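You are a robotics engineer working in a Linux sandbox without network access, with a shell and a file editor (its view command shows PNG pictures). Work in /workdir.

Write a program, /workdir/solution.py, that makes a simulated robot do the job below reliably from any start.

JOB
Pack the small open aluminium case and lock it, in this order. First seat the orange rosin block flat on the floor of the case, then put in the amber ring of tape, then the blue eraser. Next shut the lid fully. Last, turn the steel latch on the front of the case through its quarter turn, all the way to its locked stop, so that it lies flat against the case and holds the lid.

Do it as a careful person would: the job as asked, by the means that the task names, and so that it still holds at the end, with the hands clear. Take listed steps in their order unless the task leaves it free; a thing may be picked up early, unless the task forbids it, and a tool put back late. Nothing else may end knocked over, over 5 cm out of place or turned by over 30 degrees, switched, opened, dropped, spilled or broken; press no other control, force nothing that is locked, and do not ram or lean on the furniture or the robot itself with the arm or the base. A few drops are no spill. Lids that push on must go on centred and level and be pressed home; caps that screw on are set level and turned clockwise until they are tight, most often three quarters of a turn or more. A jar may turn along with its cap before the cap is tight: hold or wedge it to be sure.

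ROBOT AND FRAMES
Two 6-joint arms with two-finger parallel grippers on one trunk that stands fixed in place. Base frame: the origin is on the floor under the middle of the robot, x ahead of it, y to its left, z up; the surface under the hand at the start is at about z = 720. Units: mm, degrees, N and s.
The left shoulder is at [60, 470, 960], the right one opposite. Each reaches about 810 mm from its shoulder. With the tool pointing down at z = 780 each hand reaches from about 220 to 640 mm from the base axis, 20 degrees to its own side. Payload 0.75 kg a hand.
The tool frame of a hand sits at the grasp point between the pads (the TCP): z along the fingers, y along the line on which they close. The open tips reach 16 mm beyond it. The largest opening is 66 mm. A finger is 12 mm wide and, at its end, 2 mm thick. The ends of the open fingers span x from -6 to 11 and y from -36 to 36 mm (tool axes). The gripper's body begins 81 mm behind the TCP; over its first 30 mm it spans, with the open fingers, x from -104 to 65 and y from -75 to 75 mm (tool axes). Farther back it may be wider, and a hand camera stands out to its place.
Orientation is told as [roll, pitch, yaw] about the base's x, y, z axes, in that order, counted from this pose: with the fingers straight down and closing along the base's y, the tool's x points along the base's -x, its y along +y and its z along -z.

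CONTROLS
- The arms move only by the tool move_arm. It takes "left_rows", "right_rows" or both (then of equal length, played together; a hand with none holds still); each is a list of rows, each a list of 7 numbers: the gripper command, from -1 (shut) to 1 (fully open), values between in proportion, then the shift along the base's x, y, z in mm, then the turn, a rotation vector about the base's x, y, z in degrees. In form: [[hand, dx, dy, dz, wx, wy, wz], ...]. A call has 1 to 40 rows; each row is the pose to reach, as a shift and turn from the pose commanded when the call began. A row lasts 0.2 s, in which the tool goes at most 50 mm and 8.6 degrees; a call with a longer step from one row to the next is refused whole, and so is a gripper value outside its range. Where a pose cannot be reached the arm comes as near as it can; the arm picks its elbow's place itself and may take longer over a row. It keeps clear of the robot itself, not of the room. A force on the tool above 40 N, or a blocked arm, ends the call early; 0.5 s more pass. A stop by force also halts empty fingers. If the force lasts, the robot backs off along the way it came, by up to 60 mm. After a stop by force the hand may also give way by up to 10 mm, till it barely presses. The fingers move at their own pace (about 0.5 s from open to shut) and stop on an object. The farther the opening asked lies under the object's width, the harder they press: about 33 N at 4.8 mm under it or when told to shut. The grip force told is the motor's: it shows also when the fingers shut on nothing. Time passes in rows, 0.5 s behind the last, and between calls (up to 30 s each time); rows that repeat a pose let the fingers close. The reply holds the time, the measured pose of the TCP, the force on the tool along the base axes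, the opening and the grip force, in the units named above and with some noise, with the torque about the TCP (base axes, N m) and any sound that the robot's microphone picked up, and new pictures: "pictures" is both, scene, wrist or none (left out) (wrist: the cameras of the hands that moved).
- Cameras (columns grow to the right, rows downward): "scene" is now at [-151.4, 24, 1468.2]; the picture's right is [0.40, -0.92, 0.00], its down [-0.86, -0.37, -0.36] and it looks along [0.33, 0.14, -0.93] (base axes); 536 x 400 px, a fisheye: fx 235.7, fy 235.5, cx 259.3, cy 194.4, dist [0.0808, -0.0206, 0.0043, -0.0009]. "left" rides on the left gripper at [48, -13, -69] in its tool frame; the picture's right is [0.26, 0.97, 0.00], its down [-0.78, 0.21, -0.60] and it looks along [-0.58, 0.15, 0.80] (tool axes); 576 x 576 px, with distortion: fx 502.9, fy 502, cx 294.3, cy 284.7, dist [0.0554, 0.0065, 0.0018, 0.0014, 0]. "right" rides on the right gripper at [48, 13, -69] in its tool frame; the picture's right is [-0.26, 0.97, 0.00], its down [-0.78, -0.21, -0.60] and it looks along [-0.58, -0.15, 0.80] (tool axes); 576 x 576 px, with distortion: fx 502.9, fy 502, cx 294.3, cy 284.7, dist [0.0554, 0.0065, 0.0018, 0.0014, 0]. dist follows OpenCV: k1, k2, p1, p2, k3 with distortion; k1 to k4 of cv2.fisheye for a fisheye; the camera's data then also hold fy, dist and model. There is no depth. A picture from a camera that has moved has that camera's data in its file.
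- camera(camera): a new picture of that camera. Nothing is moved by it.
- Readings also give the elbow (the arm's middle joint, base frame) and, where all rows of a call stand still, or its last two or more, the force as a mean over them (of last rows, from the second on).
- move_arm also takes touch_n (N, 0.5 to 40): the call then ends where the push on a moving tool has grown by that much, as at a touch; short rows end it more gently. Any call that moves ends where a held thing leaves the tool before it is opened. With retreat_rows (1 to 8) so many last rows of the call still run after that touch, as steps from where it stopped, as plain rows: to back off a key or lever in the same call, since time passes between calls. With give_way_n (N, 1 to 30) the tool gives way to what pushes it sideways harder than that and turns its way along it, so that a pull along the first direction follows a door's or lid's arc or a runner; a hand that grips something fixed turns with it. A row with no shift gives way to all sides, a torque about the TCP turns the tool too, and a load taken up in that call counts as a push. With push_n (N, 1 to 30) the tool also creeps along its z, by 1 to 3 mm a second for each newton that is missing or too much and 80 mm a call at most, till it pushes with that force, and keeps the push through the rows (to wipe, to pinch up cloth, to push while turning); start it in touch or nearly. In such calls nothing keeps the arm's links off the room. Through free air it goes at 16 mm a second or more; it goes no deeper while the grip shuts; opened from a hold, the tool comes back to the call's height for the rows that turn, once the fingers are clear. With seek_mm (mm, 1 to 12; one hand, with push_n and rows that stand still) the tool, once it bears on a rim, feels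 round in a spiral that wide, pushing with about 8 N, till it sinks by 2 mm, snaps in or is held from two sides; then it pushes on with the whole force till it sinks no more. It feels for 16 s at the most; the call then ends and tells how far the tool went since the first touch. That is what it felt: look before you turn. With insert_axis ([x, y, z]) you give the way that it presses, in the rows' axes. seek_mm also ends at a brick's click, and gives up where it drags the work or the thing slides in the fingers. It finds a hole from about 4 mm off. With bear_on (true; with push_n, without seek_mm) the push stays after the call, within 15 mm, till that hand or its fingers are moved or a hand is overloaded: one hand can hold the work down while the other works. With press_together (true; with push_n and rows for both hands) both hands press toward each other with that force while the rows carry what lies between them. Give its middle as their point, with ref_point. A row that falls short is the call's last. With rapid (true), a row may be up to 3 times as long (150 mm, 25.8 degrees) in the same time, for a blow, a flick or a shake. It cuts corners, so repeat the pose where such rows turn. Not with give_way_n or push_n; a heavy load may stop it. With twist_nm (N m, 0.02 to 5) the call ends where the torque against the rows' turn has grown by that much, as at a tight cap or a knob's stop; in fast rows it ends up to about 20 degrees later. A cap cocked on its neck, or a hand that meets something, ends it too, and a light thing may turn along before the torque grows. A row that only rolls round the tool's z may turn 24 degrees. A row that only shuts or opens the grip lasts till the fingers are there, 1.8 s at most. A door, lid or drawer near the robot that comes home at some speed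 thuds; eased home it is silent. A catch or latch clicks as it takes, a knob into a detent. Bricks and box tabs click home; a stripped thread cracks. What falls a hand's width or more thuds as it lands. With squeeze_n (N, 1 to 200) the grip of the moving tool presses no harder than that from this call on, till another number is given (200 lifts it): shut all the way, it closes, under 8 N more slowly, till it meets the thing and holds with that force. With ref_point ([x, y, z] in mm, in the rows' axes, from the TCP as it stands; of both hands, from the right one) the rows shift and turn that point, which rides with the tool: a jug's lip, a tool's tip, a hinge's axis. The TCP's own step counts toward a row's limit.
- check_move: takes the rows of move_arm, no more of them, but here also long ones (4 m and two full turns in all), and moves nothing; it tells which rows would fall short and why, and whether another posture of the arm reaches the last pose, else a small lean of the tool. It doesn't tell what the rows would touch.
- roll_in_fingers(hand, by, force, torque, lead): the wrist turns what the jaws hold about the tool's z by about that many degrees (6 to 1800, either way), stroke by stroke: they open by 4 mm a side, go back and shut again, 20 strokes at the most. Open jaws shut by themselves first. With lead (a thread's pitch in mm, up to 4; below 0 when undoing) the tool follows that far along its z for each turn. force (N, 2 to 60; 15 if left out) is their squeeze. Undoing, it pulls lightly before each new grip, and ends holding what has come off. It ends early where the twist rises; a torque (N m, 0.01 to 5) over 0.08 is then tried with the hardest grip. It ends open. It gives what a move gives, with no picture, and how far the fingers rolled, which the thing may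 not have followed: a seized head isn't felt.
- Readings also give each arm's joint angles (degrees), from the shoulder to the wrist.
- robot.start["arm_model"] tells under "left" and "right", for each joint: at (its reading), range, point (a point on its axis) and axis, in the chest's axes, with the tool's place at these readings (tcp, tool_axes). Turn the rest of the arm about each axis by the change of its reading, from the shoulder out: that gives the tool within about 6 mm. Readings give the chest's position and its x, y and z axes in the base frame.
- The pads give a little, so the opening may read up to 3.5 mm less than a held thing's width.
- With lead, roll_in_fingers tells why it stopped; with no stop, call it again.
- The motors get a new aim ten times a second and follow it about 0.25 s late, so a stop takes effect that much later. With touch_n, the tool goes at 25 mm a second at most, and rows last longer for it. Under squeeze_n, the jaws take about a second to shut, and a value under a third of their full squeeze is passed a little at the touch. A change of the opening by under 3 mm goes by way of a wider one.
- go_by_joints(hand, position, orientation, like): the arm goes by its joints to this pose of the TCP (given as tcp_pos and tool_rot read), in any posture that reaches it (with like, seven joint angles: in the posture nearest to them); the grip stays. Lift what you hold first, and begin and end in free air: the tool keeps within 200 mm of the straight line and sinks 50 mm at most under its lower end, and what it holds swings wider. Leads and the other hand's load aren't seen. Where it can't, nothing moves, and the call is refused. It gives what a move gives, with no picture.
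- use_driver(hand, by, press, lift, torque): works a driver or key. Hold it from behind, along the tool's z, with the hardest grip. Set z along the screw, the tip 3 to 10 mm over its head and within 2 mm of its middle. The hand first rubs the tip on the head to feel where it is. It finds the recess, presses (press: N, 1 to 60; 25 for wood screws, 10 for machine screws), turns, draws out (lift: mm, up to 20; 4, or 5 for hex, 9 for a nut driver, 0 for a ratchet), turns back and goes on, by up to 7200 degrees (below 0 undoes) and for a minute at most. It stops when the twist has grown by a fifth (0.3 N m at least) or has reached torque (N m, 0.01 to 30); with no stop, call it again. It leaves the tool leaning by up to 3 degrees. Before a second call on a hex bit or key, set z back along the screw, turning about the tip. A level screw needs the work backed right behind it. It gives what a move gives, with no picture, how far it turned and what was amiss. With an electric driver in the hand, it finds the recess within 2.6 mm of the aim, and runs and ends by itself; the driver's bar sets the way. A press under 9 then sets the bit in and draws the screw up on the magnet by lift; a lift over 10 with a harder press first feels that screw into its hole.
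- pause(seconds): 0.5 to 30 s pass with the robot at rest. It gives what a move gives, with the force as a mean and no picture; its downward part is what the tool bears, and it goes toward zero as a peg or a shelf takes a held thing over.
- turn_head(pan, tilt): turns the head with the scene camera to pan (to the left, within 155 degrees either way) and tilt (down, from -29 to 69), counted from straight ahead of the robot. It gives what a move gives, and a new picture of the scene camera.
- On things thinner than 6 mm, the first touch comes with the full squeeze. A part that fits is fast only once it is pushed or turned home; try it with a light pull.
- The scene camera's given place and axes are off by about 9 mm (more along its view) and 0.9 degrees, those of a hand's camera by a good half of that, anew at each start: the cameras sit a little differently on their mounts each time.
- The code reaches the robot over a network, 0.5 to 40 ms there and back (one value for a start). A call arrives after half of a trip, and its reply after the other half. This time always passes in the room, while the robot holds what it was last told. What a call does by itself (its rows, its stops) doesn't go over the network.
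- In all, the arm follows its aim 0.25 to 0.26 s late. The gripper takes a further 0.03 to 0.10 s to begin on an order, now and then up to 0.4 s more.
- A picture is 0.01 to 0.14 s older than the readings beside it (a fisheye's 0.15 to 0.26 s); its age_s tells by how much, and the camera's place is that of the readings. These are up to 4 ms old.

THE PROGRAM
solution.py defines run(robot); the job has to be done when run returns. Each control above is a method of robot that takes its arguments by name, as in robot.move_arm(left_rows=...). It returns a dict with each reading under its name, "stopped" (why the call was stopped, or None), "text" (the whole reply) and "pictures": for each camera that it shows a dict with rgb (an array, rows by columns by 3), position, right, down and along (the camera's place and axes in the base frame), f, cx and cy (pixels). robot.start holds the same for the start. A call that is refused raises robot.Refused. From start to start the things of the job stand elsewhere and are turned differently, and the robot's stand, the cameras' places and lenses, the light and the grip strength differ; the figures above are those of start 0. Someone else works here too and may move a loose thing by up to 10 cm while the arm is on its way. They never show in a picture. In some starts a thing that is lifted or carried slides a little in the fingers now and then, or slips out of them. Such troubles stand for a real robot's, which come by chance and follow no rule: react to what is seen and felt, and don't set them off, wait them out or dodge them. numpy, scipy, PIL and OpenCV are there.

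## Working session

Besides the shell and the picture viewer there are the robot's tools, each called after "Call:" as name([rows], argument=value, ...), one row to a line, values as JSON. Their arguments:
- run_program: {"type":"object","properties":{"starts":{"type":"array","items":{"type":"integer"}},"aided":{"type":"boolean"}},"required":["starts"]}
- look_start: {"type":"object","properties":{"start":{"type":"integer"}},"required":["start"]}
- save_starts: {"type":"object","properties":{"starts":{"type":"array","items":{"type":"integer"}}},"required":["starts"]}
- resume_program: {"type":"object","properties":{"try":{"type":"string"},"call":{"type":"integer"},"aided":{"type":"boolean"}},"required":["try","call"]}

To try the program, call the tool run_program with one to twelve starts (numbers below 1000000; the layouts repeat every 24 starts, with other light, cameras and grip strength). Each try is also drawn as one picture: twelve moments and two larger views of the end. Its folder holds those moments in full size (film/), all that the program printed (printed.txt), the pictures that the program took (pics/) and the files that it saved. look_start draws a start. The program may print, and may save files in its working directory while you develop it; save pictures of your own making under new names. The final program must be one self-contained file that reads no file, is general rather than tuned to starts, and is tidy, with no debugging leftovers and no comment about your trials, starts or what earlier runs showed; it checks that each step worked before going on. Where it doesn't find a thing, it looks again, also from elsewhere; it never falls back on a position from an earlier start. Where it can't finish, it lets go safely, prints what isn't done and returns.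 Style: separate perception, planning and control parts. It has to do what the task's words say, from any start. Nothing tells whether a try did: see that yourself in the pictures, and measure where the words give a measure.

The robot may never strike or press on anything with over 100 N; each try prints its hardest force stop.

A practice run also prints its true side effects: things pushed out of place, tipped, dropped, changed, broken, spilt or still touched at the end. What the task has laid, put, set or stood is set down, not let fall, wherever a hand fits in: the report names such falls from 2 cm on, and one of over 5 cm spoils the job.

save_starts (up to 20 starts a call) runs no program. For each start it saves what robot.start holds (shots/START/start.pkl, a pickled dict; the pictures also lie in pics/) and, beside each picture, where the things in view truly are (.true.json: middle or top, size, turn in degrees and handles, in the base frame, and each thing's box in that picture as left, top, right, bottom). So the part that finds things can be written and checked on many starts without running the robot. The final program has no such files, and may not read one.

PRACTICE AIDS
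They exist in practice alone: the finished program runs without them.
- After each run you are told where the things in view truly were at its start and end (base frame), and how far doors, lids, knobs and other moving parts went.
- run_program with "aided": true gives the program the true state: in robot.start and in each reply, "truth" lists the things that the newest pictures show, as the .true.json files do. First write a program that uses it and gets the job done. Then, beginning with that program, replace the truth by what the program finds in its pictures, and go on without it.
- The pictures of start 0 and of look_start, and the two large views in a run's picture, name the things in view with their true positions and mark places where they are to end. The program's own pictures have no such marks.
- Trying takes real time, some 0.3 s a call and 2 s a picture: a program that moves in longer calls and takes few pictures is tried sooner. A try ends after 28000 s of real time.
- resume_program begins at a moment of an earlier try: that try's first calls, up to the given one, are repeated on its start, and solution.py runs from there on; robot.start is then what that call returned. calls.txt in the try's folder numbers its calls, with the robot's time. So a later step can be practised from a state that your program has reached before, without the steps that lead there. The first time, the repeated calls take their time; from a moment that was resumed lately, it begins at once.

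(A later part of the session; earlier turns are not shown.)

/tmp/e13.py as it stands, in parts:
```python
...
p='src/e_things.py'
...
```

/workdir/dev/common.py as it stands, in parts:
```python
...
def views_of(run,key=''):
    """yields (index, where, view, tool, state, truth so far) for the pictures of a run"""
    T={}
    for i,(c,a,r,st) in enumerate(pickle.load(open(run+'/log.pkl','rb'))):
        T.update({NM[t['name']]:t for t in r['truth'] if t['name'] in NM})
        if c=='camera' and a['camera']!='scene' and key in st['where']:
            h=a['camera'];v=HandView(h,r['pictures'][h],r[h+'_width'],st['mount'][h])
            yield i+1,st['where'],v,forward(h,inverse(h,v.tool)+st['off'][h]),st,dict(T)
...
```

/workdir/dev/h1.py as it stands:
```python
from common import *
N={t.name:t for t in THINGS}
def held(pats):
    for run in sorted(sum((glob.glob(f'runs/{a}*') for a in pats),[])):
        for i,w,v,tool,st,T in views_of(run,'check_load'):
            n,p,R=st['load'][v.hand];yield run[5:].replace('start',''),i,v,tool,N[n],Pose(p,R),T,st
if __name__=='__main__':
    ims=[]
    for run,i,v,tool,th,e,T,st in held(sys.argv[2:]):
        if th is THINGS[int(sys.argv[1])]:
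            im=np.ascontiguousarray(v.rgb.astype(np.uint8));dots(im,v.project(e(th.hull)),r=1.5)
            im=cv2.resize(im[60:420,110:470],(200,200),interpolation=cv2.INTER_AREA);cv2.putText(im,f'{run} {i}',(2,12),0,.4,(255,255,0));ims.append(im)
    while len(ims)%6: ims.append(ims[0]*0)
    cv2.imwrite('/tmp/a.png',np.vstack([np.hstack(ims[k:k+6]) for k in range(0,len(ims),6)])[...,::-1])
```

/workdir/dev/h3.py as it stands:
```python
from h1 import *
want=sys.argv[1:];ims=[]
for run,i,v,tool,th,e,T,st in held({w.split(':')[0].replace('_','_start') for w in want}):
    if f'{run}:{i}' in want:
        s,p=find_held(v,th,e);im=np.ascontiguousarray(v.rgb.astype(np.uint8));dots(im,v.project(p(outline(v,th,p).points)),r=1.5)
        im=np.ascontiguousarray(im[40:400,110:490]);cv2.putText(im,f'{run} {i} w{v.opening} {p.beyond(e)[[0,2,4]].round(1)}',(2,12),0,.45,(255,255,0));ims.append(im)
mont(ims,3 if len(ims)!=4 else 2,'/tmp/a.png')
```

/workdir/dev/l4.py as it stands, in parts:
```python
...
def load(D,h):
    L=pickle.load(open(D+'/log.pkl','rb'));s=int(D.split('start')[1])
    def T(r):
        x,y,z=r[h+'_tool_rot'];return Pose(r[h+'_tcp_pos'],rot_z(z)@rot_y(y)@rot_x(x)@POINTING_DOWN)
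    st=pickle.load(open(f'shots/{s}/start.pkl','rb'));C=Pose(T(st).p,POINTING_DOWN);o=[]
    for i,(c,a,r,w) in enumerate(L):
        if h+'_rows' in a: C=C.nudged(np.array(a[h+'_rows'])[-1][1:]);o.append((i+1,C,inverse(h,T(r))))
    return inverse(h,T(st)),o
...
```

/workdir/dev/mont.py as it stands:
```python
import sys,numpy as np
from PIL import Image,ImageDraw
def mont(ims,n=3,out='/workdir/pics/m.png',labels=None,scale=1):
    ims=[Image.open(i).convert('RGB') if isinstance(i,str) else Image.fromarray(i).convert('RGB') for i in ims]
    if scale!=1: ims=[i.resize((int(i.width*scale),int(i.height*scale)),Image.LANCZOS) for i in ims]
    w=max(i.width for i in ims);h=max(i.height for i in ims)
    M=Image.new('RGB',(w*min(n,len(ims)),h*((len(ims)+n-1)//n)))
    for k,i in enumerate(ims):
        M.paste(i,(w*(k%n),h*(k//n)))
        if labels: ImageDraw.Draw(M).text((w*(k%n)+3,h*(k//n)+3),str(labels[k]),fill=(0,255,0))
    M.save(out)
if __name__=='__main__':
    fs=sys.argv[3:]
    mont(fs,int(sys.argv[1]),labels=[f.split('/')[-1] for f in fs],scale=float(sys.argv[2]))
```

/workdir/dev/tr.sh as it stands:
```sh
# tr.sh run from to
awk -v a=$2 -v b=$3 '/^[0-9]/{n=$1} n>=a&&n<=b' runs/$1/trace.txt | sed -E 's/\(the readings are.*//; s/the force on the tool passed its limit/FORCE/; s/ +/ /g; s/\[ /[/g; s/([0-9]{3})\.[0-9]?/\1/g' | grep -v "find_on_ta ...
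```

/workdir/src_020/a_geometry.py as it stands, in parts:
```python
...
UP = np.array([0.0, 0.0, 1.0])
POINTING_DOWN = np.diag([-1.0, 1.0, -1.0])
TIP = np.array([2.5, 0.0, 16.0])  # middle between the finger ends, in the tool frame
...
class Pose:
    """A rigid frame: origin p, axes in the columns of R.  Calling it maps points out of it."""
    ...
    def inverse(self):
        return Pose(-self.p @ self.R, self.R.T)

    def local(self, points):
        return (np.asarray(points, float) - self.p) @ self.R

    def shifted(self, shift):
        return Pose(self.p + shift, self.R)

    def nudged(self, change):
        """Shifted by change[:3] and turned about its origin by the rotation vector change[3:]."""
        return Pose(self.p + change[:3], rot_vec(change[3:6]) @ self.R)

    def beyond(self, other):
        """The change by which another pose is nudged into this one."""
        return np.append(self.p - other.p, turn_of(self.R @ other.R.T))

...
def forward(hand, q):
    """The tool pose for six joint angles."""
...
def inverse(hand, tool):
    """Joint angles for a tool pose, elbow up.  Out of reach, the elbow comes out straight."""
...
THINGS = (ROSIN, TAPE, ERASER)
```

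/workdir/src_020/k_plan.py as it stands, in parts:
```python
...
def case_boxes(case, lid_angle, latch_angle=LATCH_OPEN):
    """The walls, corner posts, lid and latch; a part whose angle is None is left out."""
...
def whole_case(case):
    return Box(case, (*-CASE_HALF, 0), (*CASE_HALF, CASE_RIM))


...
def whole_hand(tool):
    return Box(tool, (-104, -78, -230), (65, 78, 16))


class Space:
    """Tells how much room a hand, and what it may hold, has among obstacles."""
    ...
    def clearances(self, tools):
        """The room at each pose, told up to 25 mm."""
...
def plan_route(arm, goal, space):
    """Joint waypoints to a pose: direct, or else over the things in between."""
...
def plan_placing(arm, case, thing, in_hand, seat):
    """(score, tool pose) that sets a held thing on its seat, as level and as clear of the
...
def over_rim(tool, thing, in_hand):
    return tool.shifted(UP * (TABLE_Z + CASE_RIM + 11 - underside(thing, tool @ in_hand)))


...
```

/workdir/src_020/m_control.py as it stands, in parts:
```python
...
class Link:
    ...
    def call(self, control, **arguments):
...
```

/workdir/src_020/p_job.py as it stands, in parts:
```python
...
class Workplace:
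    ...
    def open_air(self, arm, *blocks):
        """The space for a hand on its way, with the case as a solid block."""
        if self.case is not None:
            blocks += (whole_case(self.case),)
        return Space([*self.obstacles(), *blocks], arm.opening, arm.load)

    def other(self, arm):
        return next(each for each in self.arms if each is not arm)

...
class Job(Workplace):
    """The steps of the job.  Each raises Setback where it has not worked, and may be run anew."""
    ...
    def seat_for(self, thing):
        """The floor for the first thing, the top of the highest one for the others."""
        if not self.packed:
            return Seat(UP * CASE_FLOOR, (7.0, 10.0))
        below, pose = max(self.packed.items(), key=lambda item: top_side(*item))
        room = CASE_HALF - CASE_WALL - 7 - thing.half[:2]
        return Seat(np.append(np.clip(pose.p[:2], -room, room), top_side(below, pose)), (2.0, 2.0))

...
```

```bash
cd /workdir; bash dev/tr.sh 020_start45 81 86 | grep -v "fit_case\|measure_lid" | cut -c1-125; cat > dev/r2.py <<'EOF'
"""r2.py run call...: clearance of the commanded rows (minus lag) against the case"""
from common import *
N={t.name:t for t in THINGS}
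L=pickle.load(open(f'runs/{sys.argv[1]}/log.pkl','rb'))
for k in map(int,sys.argv[2:]):
    c,a,r,st=L[k-1];h=list(a)[0][:-5];rows=np.array(a[h+'_rows']);r0=L[k-2][2]
    def tool(r): return forward(h,inverse(h,Pose(r[h+'_tcp_pos'],forward(h,np.delete(r[h+'_joint angles'],2)).R))+st['off'][h])
    t0,t1=tool(r0),tool(r);case=Pose(*st['case']);C=Pose(*st['ctl'][h][:2])
    T=[forward(h,inverse(h,C.nudged(x[1:]))+st['off'][h]) for x in rows];d=t1.beyond(T[-1]);T=[t0]+[t.nudged(d) for t in T[:-3]]
    ld=st['load'].get(h);ld=ld and (N[ld[0]],Pose(*ld[1:]))
    print(k,st['where'])
    for t in T: print('  ',case.local(t(TIP)).round(),'yaw %.0f'%Pose(R=t.R@POINTING_DOWN).yaw,*['%.0f'%Space([b],r[h+'_width'],ld).clearances([t])[0] for b in [whole_case(case)]+case_boxes(case,100)[-2:]])
EOF
python3 dev/r2.py 020_start52 65
```

```text
81 195s l set_in_case/lower to [420 -41.8 740] miss [0.4 1.1 4.7] w 38.7 q52 F27
83 198s l let_go to [419 -40.3 785 ] miss [-0.3 -1.5 1.5] w 46.0 q53 F11
85 206s l locate/view_case/travel/go to [336 -5.9 862] miss [-0.1 -0.5 1.3] w 65.7 q64 F25
86 PIC l rosin=424,-36,731 y88 t0; tape=426,-36,745 y-112 t0; case=416,-43,745 y-93 t0;
 find_in_case 0.85 [420 -39.1 745]
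 plan_pick None True
 plan_pick ('left', 'lean 40', 33.6) False
65 set_in_case/bring_over_seat/travel/go
   [-88. 127.  37.] yaw 44 25 25 25
   [-75. 114.  42.] yaw 39 25 25 25
   [-62.  98.  46.] yaw 33 24 25 25
   [-50.  82.  50.] yaw 28 9 25 25
   [-38.  66.  54.] yaw 22 -2 25 25
   [-27.  50.  59.] yaw 17 1 25 25
   [-16.  33.  63.] yaw 11 6 25 25
   [-6. 15. 68.] yaw 5 11 25 25
   [ 1.  3. 72.] yaw 1 14 20 25
```

```bash
cd /workdir && cat >> dev/common.py <<'EOF'
def job_at(run,k):
    """the Job as it stood before call k"""
    import types
    L=pickle.load(open(f'/workdir/runs/{run}/log.pkl','rb'));st=L[k-1][3];N={t.name:t for t in THINGS}
    job=Job(types.SimpleNamespace(start=L[k-2][2]));job.case=Pose(*st['case']);job.lid_angle=st['lid']
    job.packed={N[n]:Pose(*v) for n,v in st['packed'].items()};job.lying={N[n]:Pose(*v) for n,v in st['lying'].items()}
    for a in job.arms:
        a.offset=st['off'][a.hand];a.mount_shift=st['mount'][a.hand]
        if a.hand in st['load']: n,p,R=st['load'][a.hand];a.load=N[n],Pose(p,R)
    return job,L
EOF
cat > /tmp/t1.py <<'EOF'
import sys;sys.path.insert(0,'/workdir/dev')
from common import *
job,L=job_at('020_start52',65);a=job.arms[1];th,ih=a.load
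g=over_rim(plan_placing(a,job.case,th,ih,job.seat_for(th))[1],th,ih).shifted(6*UP)
sp=job.open_air(a,whole_hand(job.other(a).tool));r=plan_route(a,g,sp);print(len(r),job.lid_angle,{t.name:p.p for t,p in job.lying.items()})
T=[forward(a.hand,q) for q in np.linspace(a.q,inverse(a.hand,g),12)];print(sp.clearances(T).round(),[round(sp.clearances([t])[0]) for t in T])
print([round(Space([b],a.opening,a.load).clearances(T[:1])[0]) for b in sp.obstacles])
EOF
python3 /tmp/t1.py; python3 dev/r2.py 020_start45 85 | head -5; bash dev/tr.sh 020_start45 86 108 | grep -v "fit_case\|measure_lid\|park" | cut -c1-110
```

```text
1 32 {'eraser': array([266.45,  34.72, 723.23])}
[ 23.  19.  15.   9.   1.  -4.  -8. -12. -16. -20. -19. -19.] [23, 19, 15, 9, 1, -4, -8, -12, -16, -20, -19, -19]
[25, 25, 25, 25, 25, 25, 25, 25, 25, 23, 25, 25, 25]
85 locate/view_case/travel/go
   [ 5.  7. 70.] yaw -1 17 25 25
   [  4.   4. 103.] yaw -3 25 25 25
   [ 0. 11. 68.] yaw -4 15 25 25
   [-4. 14. 54.] yaw -6 -0 25 25
86 PIC l rosin=424,-36,731 y88 t0; tape=426,-36,745 y-112 t0; case=416,-43,745 y-93 t0;
 find_in_case 0.85 [420 -39.1 745]
 plan_pick None True
 plan_pick ('left', 'lean 40', 33.6) False
87 212s l close_in/travel/go to [249 94.9 763] miss [2.5 -1.4 -0.5] w 65.7 q112 F17
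88 PIC l
 find_on_table eraser 0.98 [220 61.3 725] 65
90 216s l close_in to [229 72.6 740 ] miss [1.1 1.2 0.7] w 33.9 q111 F14
91 PIC l
 find_on_table eraser 0.96 [220 62. 725] 65
92 218s l take to [220 62. 727] miss [1.8 -0.2 0.4] w 33.9 q110 F14
95 223s l take to [220 62. 759] miss [2.9 -0.1 0.2] w 14.8 q111 F17
96 PIC l eraser=228,59,757 y49 t4;
 find_held 0.86 [-2.1 -0.1 0.6] [0.8 -4.1 0.8]
98 233s l set_in_case/bring_over_seat/travel/go to [413 -38.7 793 ] miss [1.1 -0.1 1.2] w 14.3 q63 F7
99 234s l set_in_case/bring_over_seat to [413 -38.7 787 ] miss [-0.4 0.7 -0.9] w 14.3 q63 F6
100 PIC l eraser=423,-35,779 y177 t3;
 find_held 0.94 [2.2 -0.3 1.9] [0. 4. 0.]
 case_in_place True
101 236s l set_in_case/lower to [413 -38.7 779] miss [-1.4 1.1 -2. ] w 14.3 q63 F9
102 238s l set_in_case/lower to [413 -38.7 766] miss [-0.3 -2.3 1. ] w 14.3 q62 F17
103 240s l set_in_case/lower to [413 -38.7 752] miss [2.1 -2.7 8.8] w 14.3 q62 F22
104 242s l let_go to [415 -41.4 763] miss [-0.5 0.1 -1. ] w 14.3 q61 F9
106 245s l let_go to [414 -40.9 785 ] miss [-1.4 1.4 -4.6] w 19.6 q61 F12
108 249s l locate/view_case/travel/go to [332 -2.2 862] miss [-1.1 1.5 0.5] w 65.7 q66 F8
```

```bash
cd /workdir && for r in 49 50 52; do grep -B1 "find_held" runs/020_start$r/trace.txt | grep -v "^--" | paste - - | awk -v r=$r '{n=$1; sub(/.*find_held/,""); if ($1<0.72) print r, n, $0}'; done; cat > /tmp/t2.py <<'EOF'
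import sys;sys.path.insert(0,'/workdir/dev')
from common import *
import re
for run in sorted(glob.glob('runs/01[89]*')+glob.glob('runs/020*')): print(run[-2:],*re.findall(r'measure_lid (\d+)',open(run+'/trace.txt').read()),end='; ')
EOF
python3 /tmp/t2.py
```

```text
49 45  0.56 [-6.  -0.2 -1.5] [ 0.5 -6.5 -0.2]
50 55  0.69 [ 0.1 -0.  -4.8] [ 0.  -7.6 -1. ]
50 56  0.68 [-0.1  0.1  0. ] [ 0.1 -0.6 -0.5]
50 57  0.67 [-0.   0.  -0.2] [ 0.1 -0.9 -0.3]
52 41  0.43 [ 0.4 -0.1 -0.7] [ 0.5  0.7 -2.9]
13 100 100 100 100 100 100 0 0; 17 100 100 100 0 0; 22 100 100 100 100 100 0 0; 31 100 100 100 0 0; 33 100 100 100 100 0 0; 35 100 100 100 0 0; 36 100 100 100 100 0 0; 38 100 100 100 0 0; 39 100 100 100 100 0 0; 40 100 100 100 0 0; 42 100 100 100 0 0; 43 100 100 100 0 0; 44 100 100 100 0 0; 45 100 100 100 0 0; 48 100 100 100 0 0; 49 100 100 100 0 0; 50 100 100 100 100 100 0 0; 51 100 100 100 0 0; 52 32 100 100 100 0 0; 
```

```bash
cd /workdir && python3 dev/h3.py 020_49:45 020_50:55 020_52:41 && cat > /tmp/t3.py <<'EOF'
import sys;sys.path.insert(0,'/workdir/dev')
from common import *
ims=[np.ascontiguousarray(cv2.resize(v.rgb,(380,380)).astype(np.uint8)) for i,w,v,tool,st,T in views_of('runs/020_start52') if i in(54,146,157)]
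a=cv2.imread('/tmp/a.png');cv2.imwrite('/tmp/a.png',np.vstack([a,np.hstack(ims)[...,::-1]]))
EOF
python3 /tmp/t3.py
```

```text
(no output)
```

View /tmp/a.png

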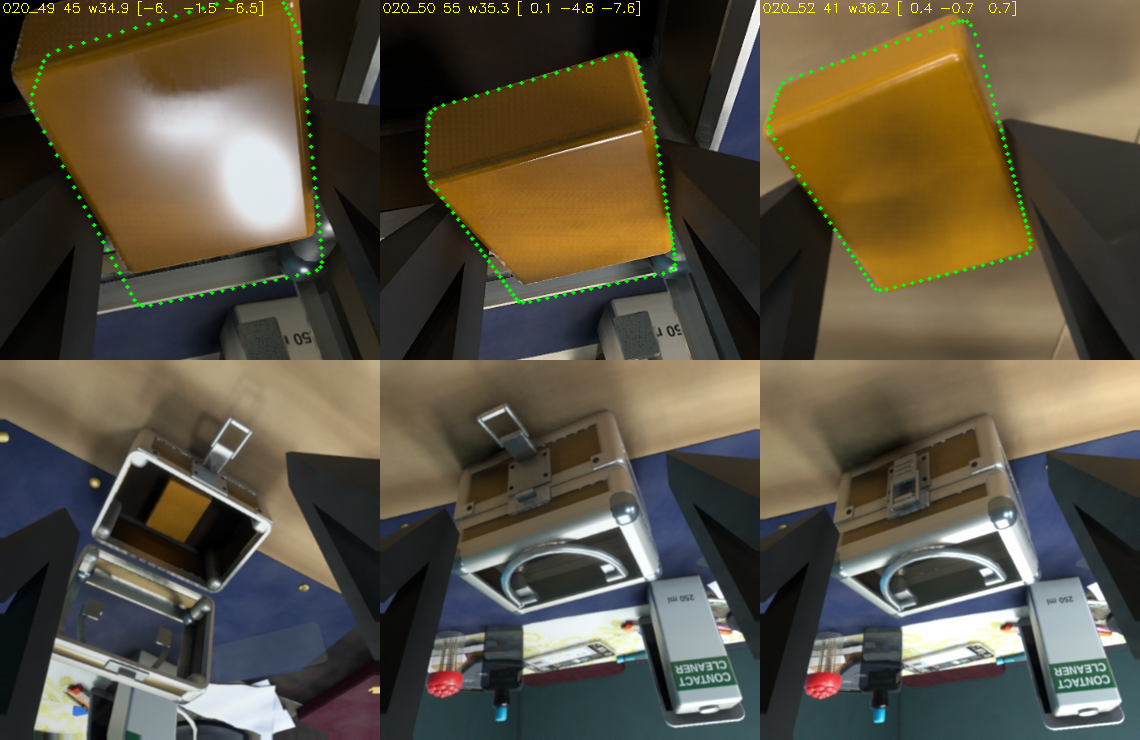

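```bash
cd /workdir && wc -l src/*.py && cat src/a_geometry.py src/b_view.py src/c_fingers.py
```

```text
  227 src/a_geometry.py
  149 src/b_view.py
   35 src/c_fingers.py
  119 src/d_case.py
  143 src/e_things.py
   48 src/f_calibrate.py
  354 src/k_plan.py
  225 src/m_control.py
  469 src/p_job.py
 1769 total
"""Packs the rosin, the tape and the eraser into the aluminium case, shuts it and locks it.

Parts: geometry, perception, planning, control, job.  Units are mm, degrees and N.
"""
import contextlib
import copy
import functools
import itertools
from dataclasses import dataclass

import cv2
import numpy as np
from scipy.optimize import least_squares
from scipy.spatial.transform import Rotation

# ======================================================================================
# Geometry: frames, the arms' kinematics and the shapes of the things
# ======================================================================================

HANDS = ("left", "right")
SIDE = {"left": 1.0, "right": -1.0}
TABLE_Z = 720.0
UP = np.array([0.0, 0.0, 1.0])
POINTING_DOWN = np.diag([-1.0, 1.0, -1.0])
TIP = np.array([2.5, 0.0, 16.0])  # middle between the finger ends, in the tool frame
FULL_OPENING = 66.0

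UPPER_ARM, UPPER_ARM_CRANK, FOREARM, WRIST_TO_TCP = 305.94, 11.31, 300.0, 199.8


def rot_x(angle):
    c, s = np.cos(np.radians(angle)), np.sin(np.radians(angle))
    return np.array([[1, 0, 0], [0, c, -s], [0, s, c]])


def rot_y(angle):
    c, s = np.cos(np.radians(angle)), np.sin(np.radians(angle))
    return np.array([[c, 0, s], [0, 1, 0], [-s, 0, c]])


def rot_z(angle):
    c, s = np.cos(np.radians(angle)), np.sin(np.radians(angle))
    return np.array([[c, -s, 0], [s, c, 0], [0, 0, 1]])


def rot_vec(vector):
    return cv2.Rodrigues(np.radians(np.asarray(vector, float)))[0]


def turn_of(matrix):
    return Rotation.from_matrix(matrix).as_rotvec(degrees=True)


def norm(vectors):
    return np.sqrt(np.einsum("...i,...i", vectors, vectors))


def unit(vectors):
    vectors = np.asarray(vectors, float)
    return vectors / np.maximum(norm(vectors), 1e-9)[..., None]


def wrap(angle, period=360.0):
    return (angle + period / 2) % period - period / 2


class Pose:
    """A rigid frame: origin p, axes in the columns of R.  Calling it maps points out of it."""

    def __init__(self, p=(0, 0, 0), R=None):
        self.p = np.array(p, float)
        self.R = np.eye(3) if R is None else np.array(R, float)

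    def __call__(self, points):
        return np.asarray(points, float) @ self.R.T + self.p

    def __matmul__(self, other):
        return Pose(self(other.p), self.R @ other.R)

    def inverse(self):
        return Pose(-self.p @ self.R, self.R.T)

    def local(self, points):
        return (np.asarray(points, float) - self.p) @ self.R

    def shifted(self, shift):
        return Pose(self.p + shift, self.R)

    def nudged(self, change):
        """Shifted by change[:3] and turned about its origin by the rotation vector change[3:]."""
        return Pose(self.p + change[:3], rot_vec(change[3:6]) @ self.R)

    def beyond(self, other):
        """The change by which another pose is nudged into this one."""
        return np.append(self.p - other.p, turn_of(self.R @ other.R.T))

    @property
    def yaw(self):
        return np.degrees(np.arctan2(self.R[1, 0] - self.R[0, 1], self.R[0, 0] + self.R[1, 1]))

    @property
    def tilt(self):
        return np.degrees(np.arccos(np.clip(self.R[2, 2], -1, 1)))


class Box:
    """A block between two corners that are given in a frame."""

    def __init__(self, frame, low, high):
        low, high = np.array(low, float), np.array(high, float)
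        self.frame, self.half = frame @ Pose((low + high) / 2), np.abs(high - low) / 2

    def distance(self, points):
        """Distance of points from the block, below zero inside it."""
        beyond = np.abs(self.frame.local(points)) - self.half
        deepest = np.maximum(np.maximum(beyond[..., 0], beyond[..., 1]), beyond[..., 2])
        return norm(np.maximum(beyond, 0)) + np.minimum(deepest, 0)

    def surface(self, spacing):
        ticks = [np.linspace(-1, 1, 2 + int(2 * half / spacing)) for half in self.half]
        grid = np.array(list(itertools.product(*ticks)))
        return self.frame(grid[np.abs(grid).max(axis=1) == 1] * self.half)


def leaning(lean, yaw=0.0):
    """Tool axes with the fingers tilted from straight down toward the heading yaw."""
    return rot_z(yaw) @ rot_y(-lean) @ POINTING_DOWN


def tool_at(tip, R):
    """The tool pose with the axes R whose finger ends are at tip."""
    return Pose(np.asarray(tip, float) - R @ TIP, R)


def in_work_area(point):
    return 170 < point[0] < 640 and abs(point[1]) < 450


def shoulder(hand):
    return np.array([60.0, 470.0 * SIDE[hand], 960.0])


def forward(hand, q):
    """The tool pose for six joint angles."""
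    s = -SIDE[hand]
    waist = rot_z(s * q[0])
    forearm = waist @ rot_y(q[1] + q[2])
    R = forearm @ rot_z(s * q[3]) @ rot_y(q[4]) @ rot_z(s * q[5])
    elbow = shoulder(hand) + waist @ rot_y(q[1] + UPPER_ARM_CRANK)[:, 2] * UPPER_ARM
    return Pose(elbow + forearm[:, 2] * FOREARM + R[:, 2] * WRIST_TO_TCP, R)


def inverse(hand, tool):
    """Joint angles for a tool pose, elbow up.  Out of reach, the elbow comes out straight."""
    s = -SIDE[hand]
    wrist = tool.p - tool.R[:, 2] * WRIST_TO_TCP - shoulder(hand)
    waist = np.degrees(np.arctan2(wrist[1], wrist[0]))
    cos_bend = (wrist @ wrist - UPPER_ARM ** 2 - FOREARM ** 2) / (2 * UPPER_ARM * FOREARM)
    bend = np.arccos(np.clip(cos_bend, -1, 1))
    upper = np.degrees(np.arctan2(norm(wrist[:2]), wrist[2])
                       - np.arctan2(FOREARM * np.sin(bend), UPPER_ARM + FOREARM * np.cos(bend)))
    bend = np.degrees(bend)
    M = (rot_z(waist) @ rot_y(upper + bend)).T @ tool.R
    roll, pitch, spin = np.degrees([np.arctan2(M[1, 2], M[0, 2]),
                                    np.arccos(np.clip(M[2, 2], -1, 1)),
                                    np.arctan2(M[2, 1], -M[2, 0])])
    return np.array([s * waist, upper - UPPER_ARM_CRANK, bend + UPPER_ARM_CRANK,
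                     s * roll, pitch, s * spin])


def finger_hull(side, opening):
    """Corners of one wedge-shaped finger in the tool frame."""
    sections = [(16.0, -2.4, 7.4, 0.1, 1.7), (-28.0, -18.0, 16.5, 4.4, 21.5),
                (-43.0, -23.5, 28.5, 5.9, 25.5), (-54.0, -21.0, 26.0, 7.0, 26.0)]
    return np.array([[x, side * (opening / 2 + y), z] for z, x0, x1, y0, y1 in sections
                     for x in (x0, x1) for y in (y0, y1)])


# The case's frame lies under its middle: x from the latch to the hinge, z up.
CASE_HALF = np.array([38.0, 54.0])
CASE_WALL, CASE_FLOOR, CASE_RIM = 3.0, 3.0, 50.0
LID_HINGE, LID_OPEN, LID_THICKNESS = np.array([39.0, 0.0, 50.0]), 100.0, 32.0
LATCH_PIVOT, LATCH_OPEN = np.array([-41.0, 0.0, 22.0]), 80.0


def hinged(pivot, angle):
    return Pose(pivot, rot_y(angle)) @ Pose(-pivot)


def lid_frame(angle):
    """Maps points of the shut lid to where they are at an opening angle."""
    return hinged(LID_HINGE, angle)


def latch_frame(angle):
    """Maps points of the locked latch to where they are at an opening angle."""
    return hinged(LATCH_PIVOT, -angle)


@dataclass(frozen=True)
class Thing:
    """A thing to pack.  Its frame lies at its middle; the fingers take it across its y."""
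    name: str
    colour: str
    size: tuple
    rounding: float
    bore: float = 0.0  # the hole of a ring

    @property
    def half(self):
        return np.array(self.size) / 2

    def hull(self):
        core = self.half - self.rounding
        if self.bore:
            profile = core * [1, 0, 1] + self.rounding * unit([[1, 0, 0], [1, 0, 1], [0, 0, 1]])
            profile = np.concatenate([profile, profile * [1, 1, -1]])
            return np.concatenate([profile @ rot_z(angle).T for angle in range(0, 360, 10)])
        corner = core + self.rounding * unit(list(itertools.product((0, 1), repeat=3))[1:])
        return np.concatenate([corner * signs for signs in itertools.product((1, -1), repeat=3)])


ROSIN = Thing("rosin block", "orange", (46.0, 36.0, 16.0), 2.0)
TAPE = Thing("ring of tape", "orange", (40.3, 40.3, 12.0), 0.2, bore=28.8)
ERASER = Thing("eraser", "blue", (49.6, 15.6, 8.0), 3.0)
THINGS = (ROSIN, TAPE, ERASER)


# ======================================================================================
# Perception
# ======================================================================================

def sample(image, pixels):
    """Bilinear values of an image at pixels of shape (rows, columns, 2)."""
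    return np.atleast_3d(cv2.remap(image, pixels.astype(np.float32), None, cv2.INTER_LINEAR,
                                   borderMode=cv2.BORDER_REPLICATE))


def best_first(options):
    return sorted(options, key=lambda option: -option[0])


def camera_pose(picture):
    axes = np.array([picture["right"], picture["down"], picture["along"]], float).T
    return Pose(picture["position"], Rotation.from_matrix(axes).as_matrix())


def nominal_mount(hand):
    """Where a hand's camera is meant to sit, in the tool frame."""
    s = SIDE[hand]
    right = unit([0.256 * s, 0.9667, 0.0])
    down = unit(np.cross([-0.5768, 0.1527 * s, 0.8025], right))
    return Pose([48.0, -12.7 * s, -69.0], np.array([right, down, np.cross(right, down)]).T)


class HandView:
    """An undistorted picture of a hand camera, with the tool pose that was read for it."""

    def __init__(self, hand, picture, opening, mount_shift):
        self.focal = np.array([picture["f"], picture["fy"]])
        self.centre = np.array([picture["cx"], picture["cy"]])
        matrix = np.array([[self.focal[0], 0, self.centre[0]],
                           [0, self.focal[1], self.centre[1]], [0, 0, 1]])
        self.size = np.array(picture["rgb"].shape[1::-1])
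        source, _ = cv2.initUndistortRectifyMap(matrix, np.array(picture["dist"], float), None,
                                                matrix, tuple(self.size), cv2.CV_32FC2)
        self.rgb = sample(np.asarray(picture["rgb"], np.float32), source)
        self.valid = ((source > 1) & (source < self.size - 2)).all(axis=2)
        self.shade = np.log(cv2.GaussianBlur(self.rgb, (0, 0), 0.7) + 25.0)
        self.hand, self.opening = hand, opening
        self.tool = camera_pose(picture) @ nominal_mount(hand).inverse()
        self.mount = nominal_mount(hand).shifted(mount_shift)

    def project(self, points):
        """Pixels of points that are given in the tool frame."""
        seen = self.mount.local(points)
        return seen[..., :2] / np.maximum(seen[..., 2:], 1.0) * self.focal + self.centre

    def scale_at(self, point):
        """Pixels per mm at a point in the tool frame."""
        return self.focal[0] / norm(point - self.mount.p)

    def ray(self, pixel):
        """Direction through a pixel, in the tool frame."""
        return self.mount.R @ unit(np.append((np.asarray(pixel) - self.centre) / self.focal, 1.0))

    def within(self, mask, pixels):
        index = np.clip(np.rint(pixels).astype(int), 0, self.size - 1)
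        return mask[index[..., 1], index[..., 0]] & (np.abs(index - pixels) < 1).all(axis=-1)


class Edges:
    """Points along straight model edges.  Each edge is (start, end, bright): bright is a
    direction toward the side that looks brighter, or None where either side may."""

    def __init__(self, segments, spacing):
        rows = []
        for start, end, bright in segments:
            start, end = np.array(start, float), np.array(end, float)
            count = max(1, int(norm(end - start) / spacing))
            rows += [(start + (end - start) * (i + 0.5) / count, unit(end - start),
                      np.zeros(3) if bright is None else bright) for i in range(count)]
        self.points, self.along, self.bright = map(np.array, zip(*rows))

    def seen(self, view, pose):
        """Pixels and normals (toward the bright side) of the model at a pose in the tool frame."""
        pixels = view.project(pose(self.points))
        along = unit(view.project(pose(self.points + self.along)) - pixels)
        normals = along[:, ::-1] * [1, -1]
        to_bright = view.project(pose(self.points + self.bright)) - pixels
        return pixels, normals * np.where((normals * to_bright).sum(1) < 0, -1, 1)[:, None]

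    def contrast(self, step):
        """Edge strength from colour steps of shape (points, any, 3)."""
        signed = self.bright.any(axis=1)[:, None]
        return np.where(signed, step.mean(axis=-1), np.sqrt((step ** 2).mean(axis=-1)))


def search_edges(view, edges, poses, usable, reach, stride):
    """Slides the model over the picture from each pose; returns (score, pose), best first."""
    shifts = np.arange(-reach, reach + 1, stride)
    shifts = np.stack(np.meshgrid(shifts, shifts), -1).reshape(-1, 2)
    soft = cv2.GaussianBlur(view.shade, (0, 0), 0.4 * stride)
    matches = []
    for pose in poses:
        pixels, normals = edges.seen(view, pose)
        at, across = pixels[:, None] + shifts, 0.8 * stride * normals[:, None]
        strength = edges.contrast(sample(soft, at + across) - sample(soft, at - across))
        score = (np.tanh(strength / 0.5) * view.within(usable, at)).mean(axis=0)
        middle = pose(edges.points.mean(axis=0))
        distance = norm(middle - view.mount.p)
        target = view.mount.p + distance * view.ray(view.project(middle) + shifts[score.argmax()])
        matches.append((score.max(), pose.shifted(target - middle)))
    return best_first(matches)


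def snap_edges(view, edges, pose, usable, reach):
    """For each model point the best picture edge along its normal: pixel, normal, weight."""
    pixels, normals = edges.seen(view, pose)
    steps = np.arange(-reach - 1.5, reach + 1.6, 0.5)
    profile = sample(view.shade, pixels[:, None] + normals[:, None] * steps[:, None])
    strength, steps = edges.contrast(profile[:, 4:] - profile[:, :-4]), steps[2:-2]
    before, here, after = strength[:, :-2], strength[:, 1:-1], strength[:, 2:]
    peaks = np.where((here >= before) & (here >= after), np.maximum(here, 0), 0)
    rows, best = np.arange(len(pixels)), (peaks / (1 + (steps[1:-1] / reach) ** 2)).argmax(axis=1)
    before, here, after = before[rows, best], here[rows, best], after[rows, best]
    finer = np.clip(0.25 * (after - before) / np.maximum(2 * here - before - after, 1e-6), -1, 1)
    found = pixels + normals * (steps[best + 1] + finer)[:, None]
    weight = np.clip((peaks[rows, best] - 0.03) / 0.15, 0, 1)
    return found, normals, weight * (view.within(usable, pixels) & view.within(usable, found))


def fit_edges(view, edges, pose, usable, prior, reaches=(7, 5, 3, 2)):
    """Refines a pose on the picture's edges; prior(pose) gives further residuals.
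    Returns the pose and, per point, how well it lies on an edge (0 to 1)."""
    for reach in reaches:
        found, normals, weight = snap_edges(view, edges, pose, usable, reach)

        def misses(candidate):
            return ((view.project(candidate(edges.points)) - found) * normals).sum(axis=1)

        def residuals(change):
            candidate = pose.nudged(change)
            miss = misses(candidate)
            softened = miss / (1 + (miss / (0.3 * reach)) ** 2) ** 0.35
            return np.concatenate([0.4 * np.sqrt(weight) * softened, prior(candidate)])

        pose = pose.nudged(least_squares(residuals, np.zeros(6), max_nfev=15).x)
    return pose, weight * np.exp(-0.5 * (misses(pose) / (0.45 * reaches[-1])) ** 2)


def found_share(view, points, usable, on_edge, least_in_sight=0.6):
    """The share of the edge points in sight that the picture bears out."""
    in_sight = view.within(usable, view.project(points)).sum()
    return on_edge.sum() / max(in_sight, least_in_sight * len(points), 1)


def outline_mask(view, points):
    """The pixels covered by the convex hull of points in the tool frame."""
    mask = np.zeros(view.valid.shape, np.uint8)
    pixels = np.rint(np.clip(view.project(points), -2e4, 2e4)).astype(np.int32)
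    return cv2.fillConvexPoly(mask, cv2.convexHull(pixels), 1) > 0


def grown(mask, radius):
    disc = cv2.getStructuringElement(cv2.MORPH_ELLIPSE, (2 * radius + 1, 2 * radius + 1))
    return cv2.dilate(mask.astype(np.uint8), disc) > 0


def clear_of_fingers(view):
    fingers = [outline_mask(view, finger_hull(side, view.opening)) for side in (1, -1)]
    return view.valid & ~grown(fingers[0] | fingers[1], 6)


def measure_mount(view):
    """How far the camera sits off its nominal place, from the dark finger ends in its picture.
    Returns the share of their outline that was found and the shift in the tool frame."""
    segments = []
    for s in (1, -1):
        inner = s * (view.opening / 2 + 0.1)
        near, far = np.array([7.4, inner, 16.1]), np.array([-2.4, inner, 15.9])
        outer = near + [0, s * 1.65, 0]
        segments += [(outer, outer + 14 * np.array([0.205, s * 0.426, -1]), [1, 0, 0]),
                     (near, far, [0, -s, 0]),
                     (far, far + 20 * np.array([-0.356, s * 0.098, -1]), [0, -s, 0])]
    edges = Edges(segments, 1.0)
    depths = [Pose(view.mount.R[:, 2] * d) for d in range(-16, 17, 2)]
    pose = search_edges(view, edges, depths, view.valid, 72, 4)[0][1]
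    pose, on_edge = fit_edges(view, edges, pose, view.valid, lambda p: turn_of(p.R) / 0.05)
    return on_edge.mean(), view.mount.p - nominal_mount(view.hand).p - pose.p
```

```bash
cd /workdir && cat src/d_case.py
```

```text
def mirrored(segments):
    flip = np.array([1, -1, 1])
    return segments + [(a * flip, b * flip, None if bright is None else bright * flip)
                       for a, b, bright in segments]


def placed(frame, segments):
    return [(frame(a), frame(b), None if bright is None else frame.R @ bright)
            for a, b, bright in segments]


FRONT_EDGES = mirrored([((-37.3, 17, 10.1), (-37.3, 42, 10.1), (0, 0, -1)),
                        ((-38.0, 17, 41.0), (-38.0, 36, 41.0), (0, 0, 1)),
                        ((-37.8, 43.5, 11), (-37.8, 43.5, 35), (0, 1, 0)),
                        ((-39.4, 13.9, 17), (-39.4, 13.9, 39), (0, -1, 0))])
RIM_EDGES = mirrored([((-34.9, 0, 49.8), (-34.9, 38, 49.8), (-1, 0, 0)),
                      ((-37.9, 16, 49.4), (-37.9, 36, 49.4), (1, 0, 1)),
                      ((38.1, 0, 49.4), (38.1, 42, 49.4), None),
                      ((-22, 51.0, 49.6), (22, 51.0, 49.6), (0, 1, 0)),
                      ((-28, 54.2, 49.5), (28, 54.2, 49.5), (0, -1, 0)),
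                      ((35.0, 0, 40.7), (35.0, 36, 40.7), (0, 0, 1))])
LID_RIM_EDGES = mirrored([((-28, 54.0, 50.6), (28, 54.0, 50.6), None),
                          ((37.9, 20, 50.9), (37.9, 42, 50.9), None),
                          ((-35.0, 18, 51.1), (-35.0, 38, 51.1), None),
                          ((35.2, 0, 50.6), (35.2, 38, 50.6), None)])
LID_OUTSIDE_EDGES = mirrored([((-38.0, 16, 67.6), (-38.0, 42, 67.6), (0, 0, 1)),
                              ((-38.0, 16, 58.3), (-38.0, 42, 58.3), (0, 0, -1)),
                              ((-37.8, 43.5, 59), (-37.8, 43.5, 67), (0, 1, 0)),
                              ((-27.2, 18, 82.0), (-27.2, 40, 82.0), (-1, 0, 0)),
                              ((26.0, 0, 82.0), (26.0, 20, 82.0), (1, 0, 0)),
                              ((-24, 43.3, 82.0), (15, 43.3, 82.0), (0, 1, 0))])
LATCH_BARS = np.array([[(-42.3, y, z) for y in range(-5, 6, 2)] for z in (40.0, 58.1)])
CASE_SEEN = 0.62  # share of the edges


def lid_segments(angle):
    return placed(lid_frame(angle), LID_OUTSIDE_EDGES if angle < 30 else LID_RIM_EDGES)


def case_edges(lid_angle):
    """The edges that show from the front; with None, those that show whatever the lid does."""
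    if lid_angle is None:
        return Edges(FRONT_EDGES, 2.0)
    return Edges(FRONT_EDGES + RIM_EDGES * (lid_angle > 70) + lid_segments(lid_angle), 3.0)


def fit_case(view, edges, guess, doubt, usable):
    """The share of its edges found, and the case's pose in the tool frame, searched within
    doubt (mm, degrees) of a guess."""
    middle = Pose(edges.points.mean(axis=0))
    toward = (guess @ middle).p - view.mount.p
    distance = norm(toward)
    reach = int(view.focal[0] * (doubt[0] / distance + np.radians(doubt[1])))

    def around(pose, depths, turns):
        return [(pose @ middle).nudged(np.append(toward / distance * d, view.mount.R @ turn))
                @ middle.inverse() for d in depths for turn in turns]

    def prior(pose):
        return turn_of(pose.R @ guess.R.T) / 4.0

    rolls = [(0, 0, a) for a in np.linspace(-doubt[1], doubt[1], 1 + 2 * int(doubt[1] / 3))]
    depths = np.linspace(-doubt[0], doubt[0], 1 + 2 * int(doubt[0] / 6))
    rough = search_edges(view, edges, around(guess, depths, rolls), usable, reach, 4)[0][1]
    tilts = np.linspace(-doubt[1], doubt[1], 1 + 2 * int(doubt[1] / 3)) * 0.8
    turns = list(itertools.product(tilts, tilts, (-2, 0, 2)))
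    starts = search_edges(view, edges, around(rough, (-6, 0, 6), turns), usable, 10, 2)[:4]
    pose, on_edge = max((fit_edges(view, edges, start, usable, prior, (5, 3, 2))
                         for _, start in starts), key=lambda fit: fit[1].sum())
    return found_share(view, pose(edges.points), usable, on_edge), pose


def spot_case(view, tool, edges, centre):
    """Searches the table around a point for the case; returns what fit_case returns."""
    usable, to_tool = clear_of_fingers(view), tool.inverse()
    guesses = [to_tool @ Pose([centre[0] + x, centre[1] + y, TABLE_Z], rot_z(yaw))
               for x in range(-90, 91, 30) for y in (-70, 0, 70) for yaw in range(-24, 25, 6)]
    fits = []
    for _, guess in search_edges(view, edges, guesses, usable, 76, 4)[:3]:
        fits.append(fit_case(view, edges, guess, (24, 6), usable))
        if fits[-1][0] > CASE_SEEN:
            break
    return best_first(fits)[0]


def case_in_place(view, edges, expected, usable):
    """Whether the few edges in a close picture show the case where it is expected."""
    def prior(pose):
        change = expected.inverse() @ pose
        return np.append((change(UP * CASE_RIM) - UP * CASE_RIM) / [2.0, 2.0, 1.0],
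                         turn_of(change.R) / 0.5)

    scale = view.scale_at(expected(UP * CASE_RIM))
    starts = [expected @ Pose([x, y, 0]) for x in range(-4, 5, 2) for y in range(-4, 5, 2)]
    start = search_edges(view, edges, starts, usable, 0, int(scale))[0][1]
    pose, on_edge = fit_edges(view, edges, start, usable, prior, scale * np.array([2, 1.4, 1.0]))
    return found_share(view, pose(edges.points), usable, on_edge, 0.05) > 0.5


def measure_lid(view, case, usable):
    """The lid's opening angle; case is the case's pose in the tool frame."""
    return max((search_edges(view, Edges(lid_segments(angle), 3.0), [case], usable, 0, 2)[0][0],
                angle) for angle in range(0, int(LID_OPEN) + 1))[1]


def measure_latch(view, case):
    """The latch's opening angle, from its two gleaming cross bars; None if they do not show."""
    grey = view.shade.mean(axis=2)

    def gleam(angle):
        pixels = view.project(case(latch_frame(angle)(LATCH_BARS)))
        across = 0.22 * (pixels[0, -1] - pixels[0, 0])[::-1] * [1, -1]
        beside = np.maximum(sample(grey, pixels + across), sample(grey, pixels - across))
        return (sample(grey, pixels) - beside).mean(axis=1).min()

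    strength, angle = max((gleam(angle), angle) for angle in range(-5, int(LATCH_OPEN) + 8))
    return angle if strength > 0.12 else None
```

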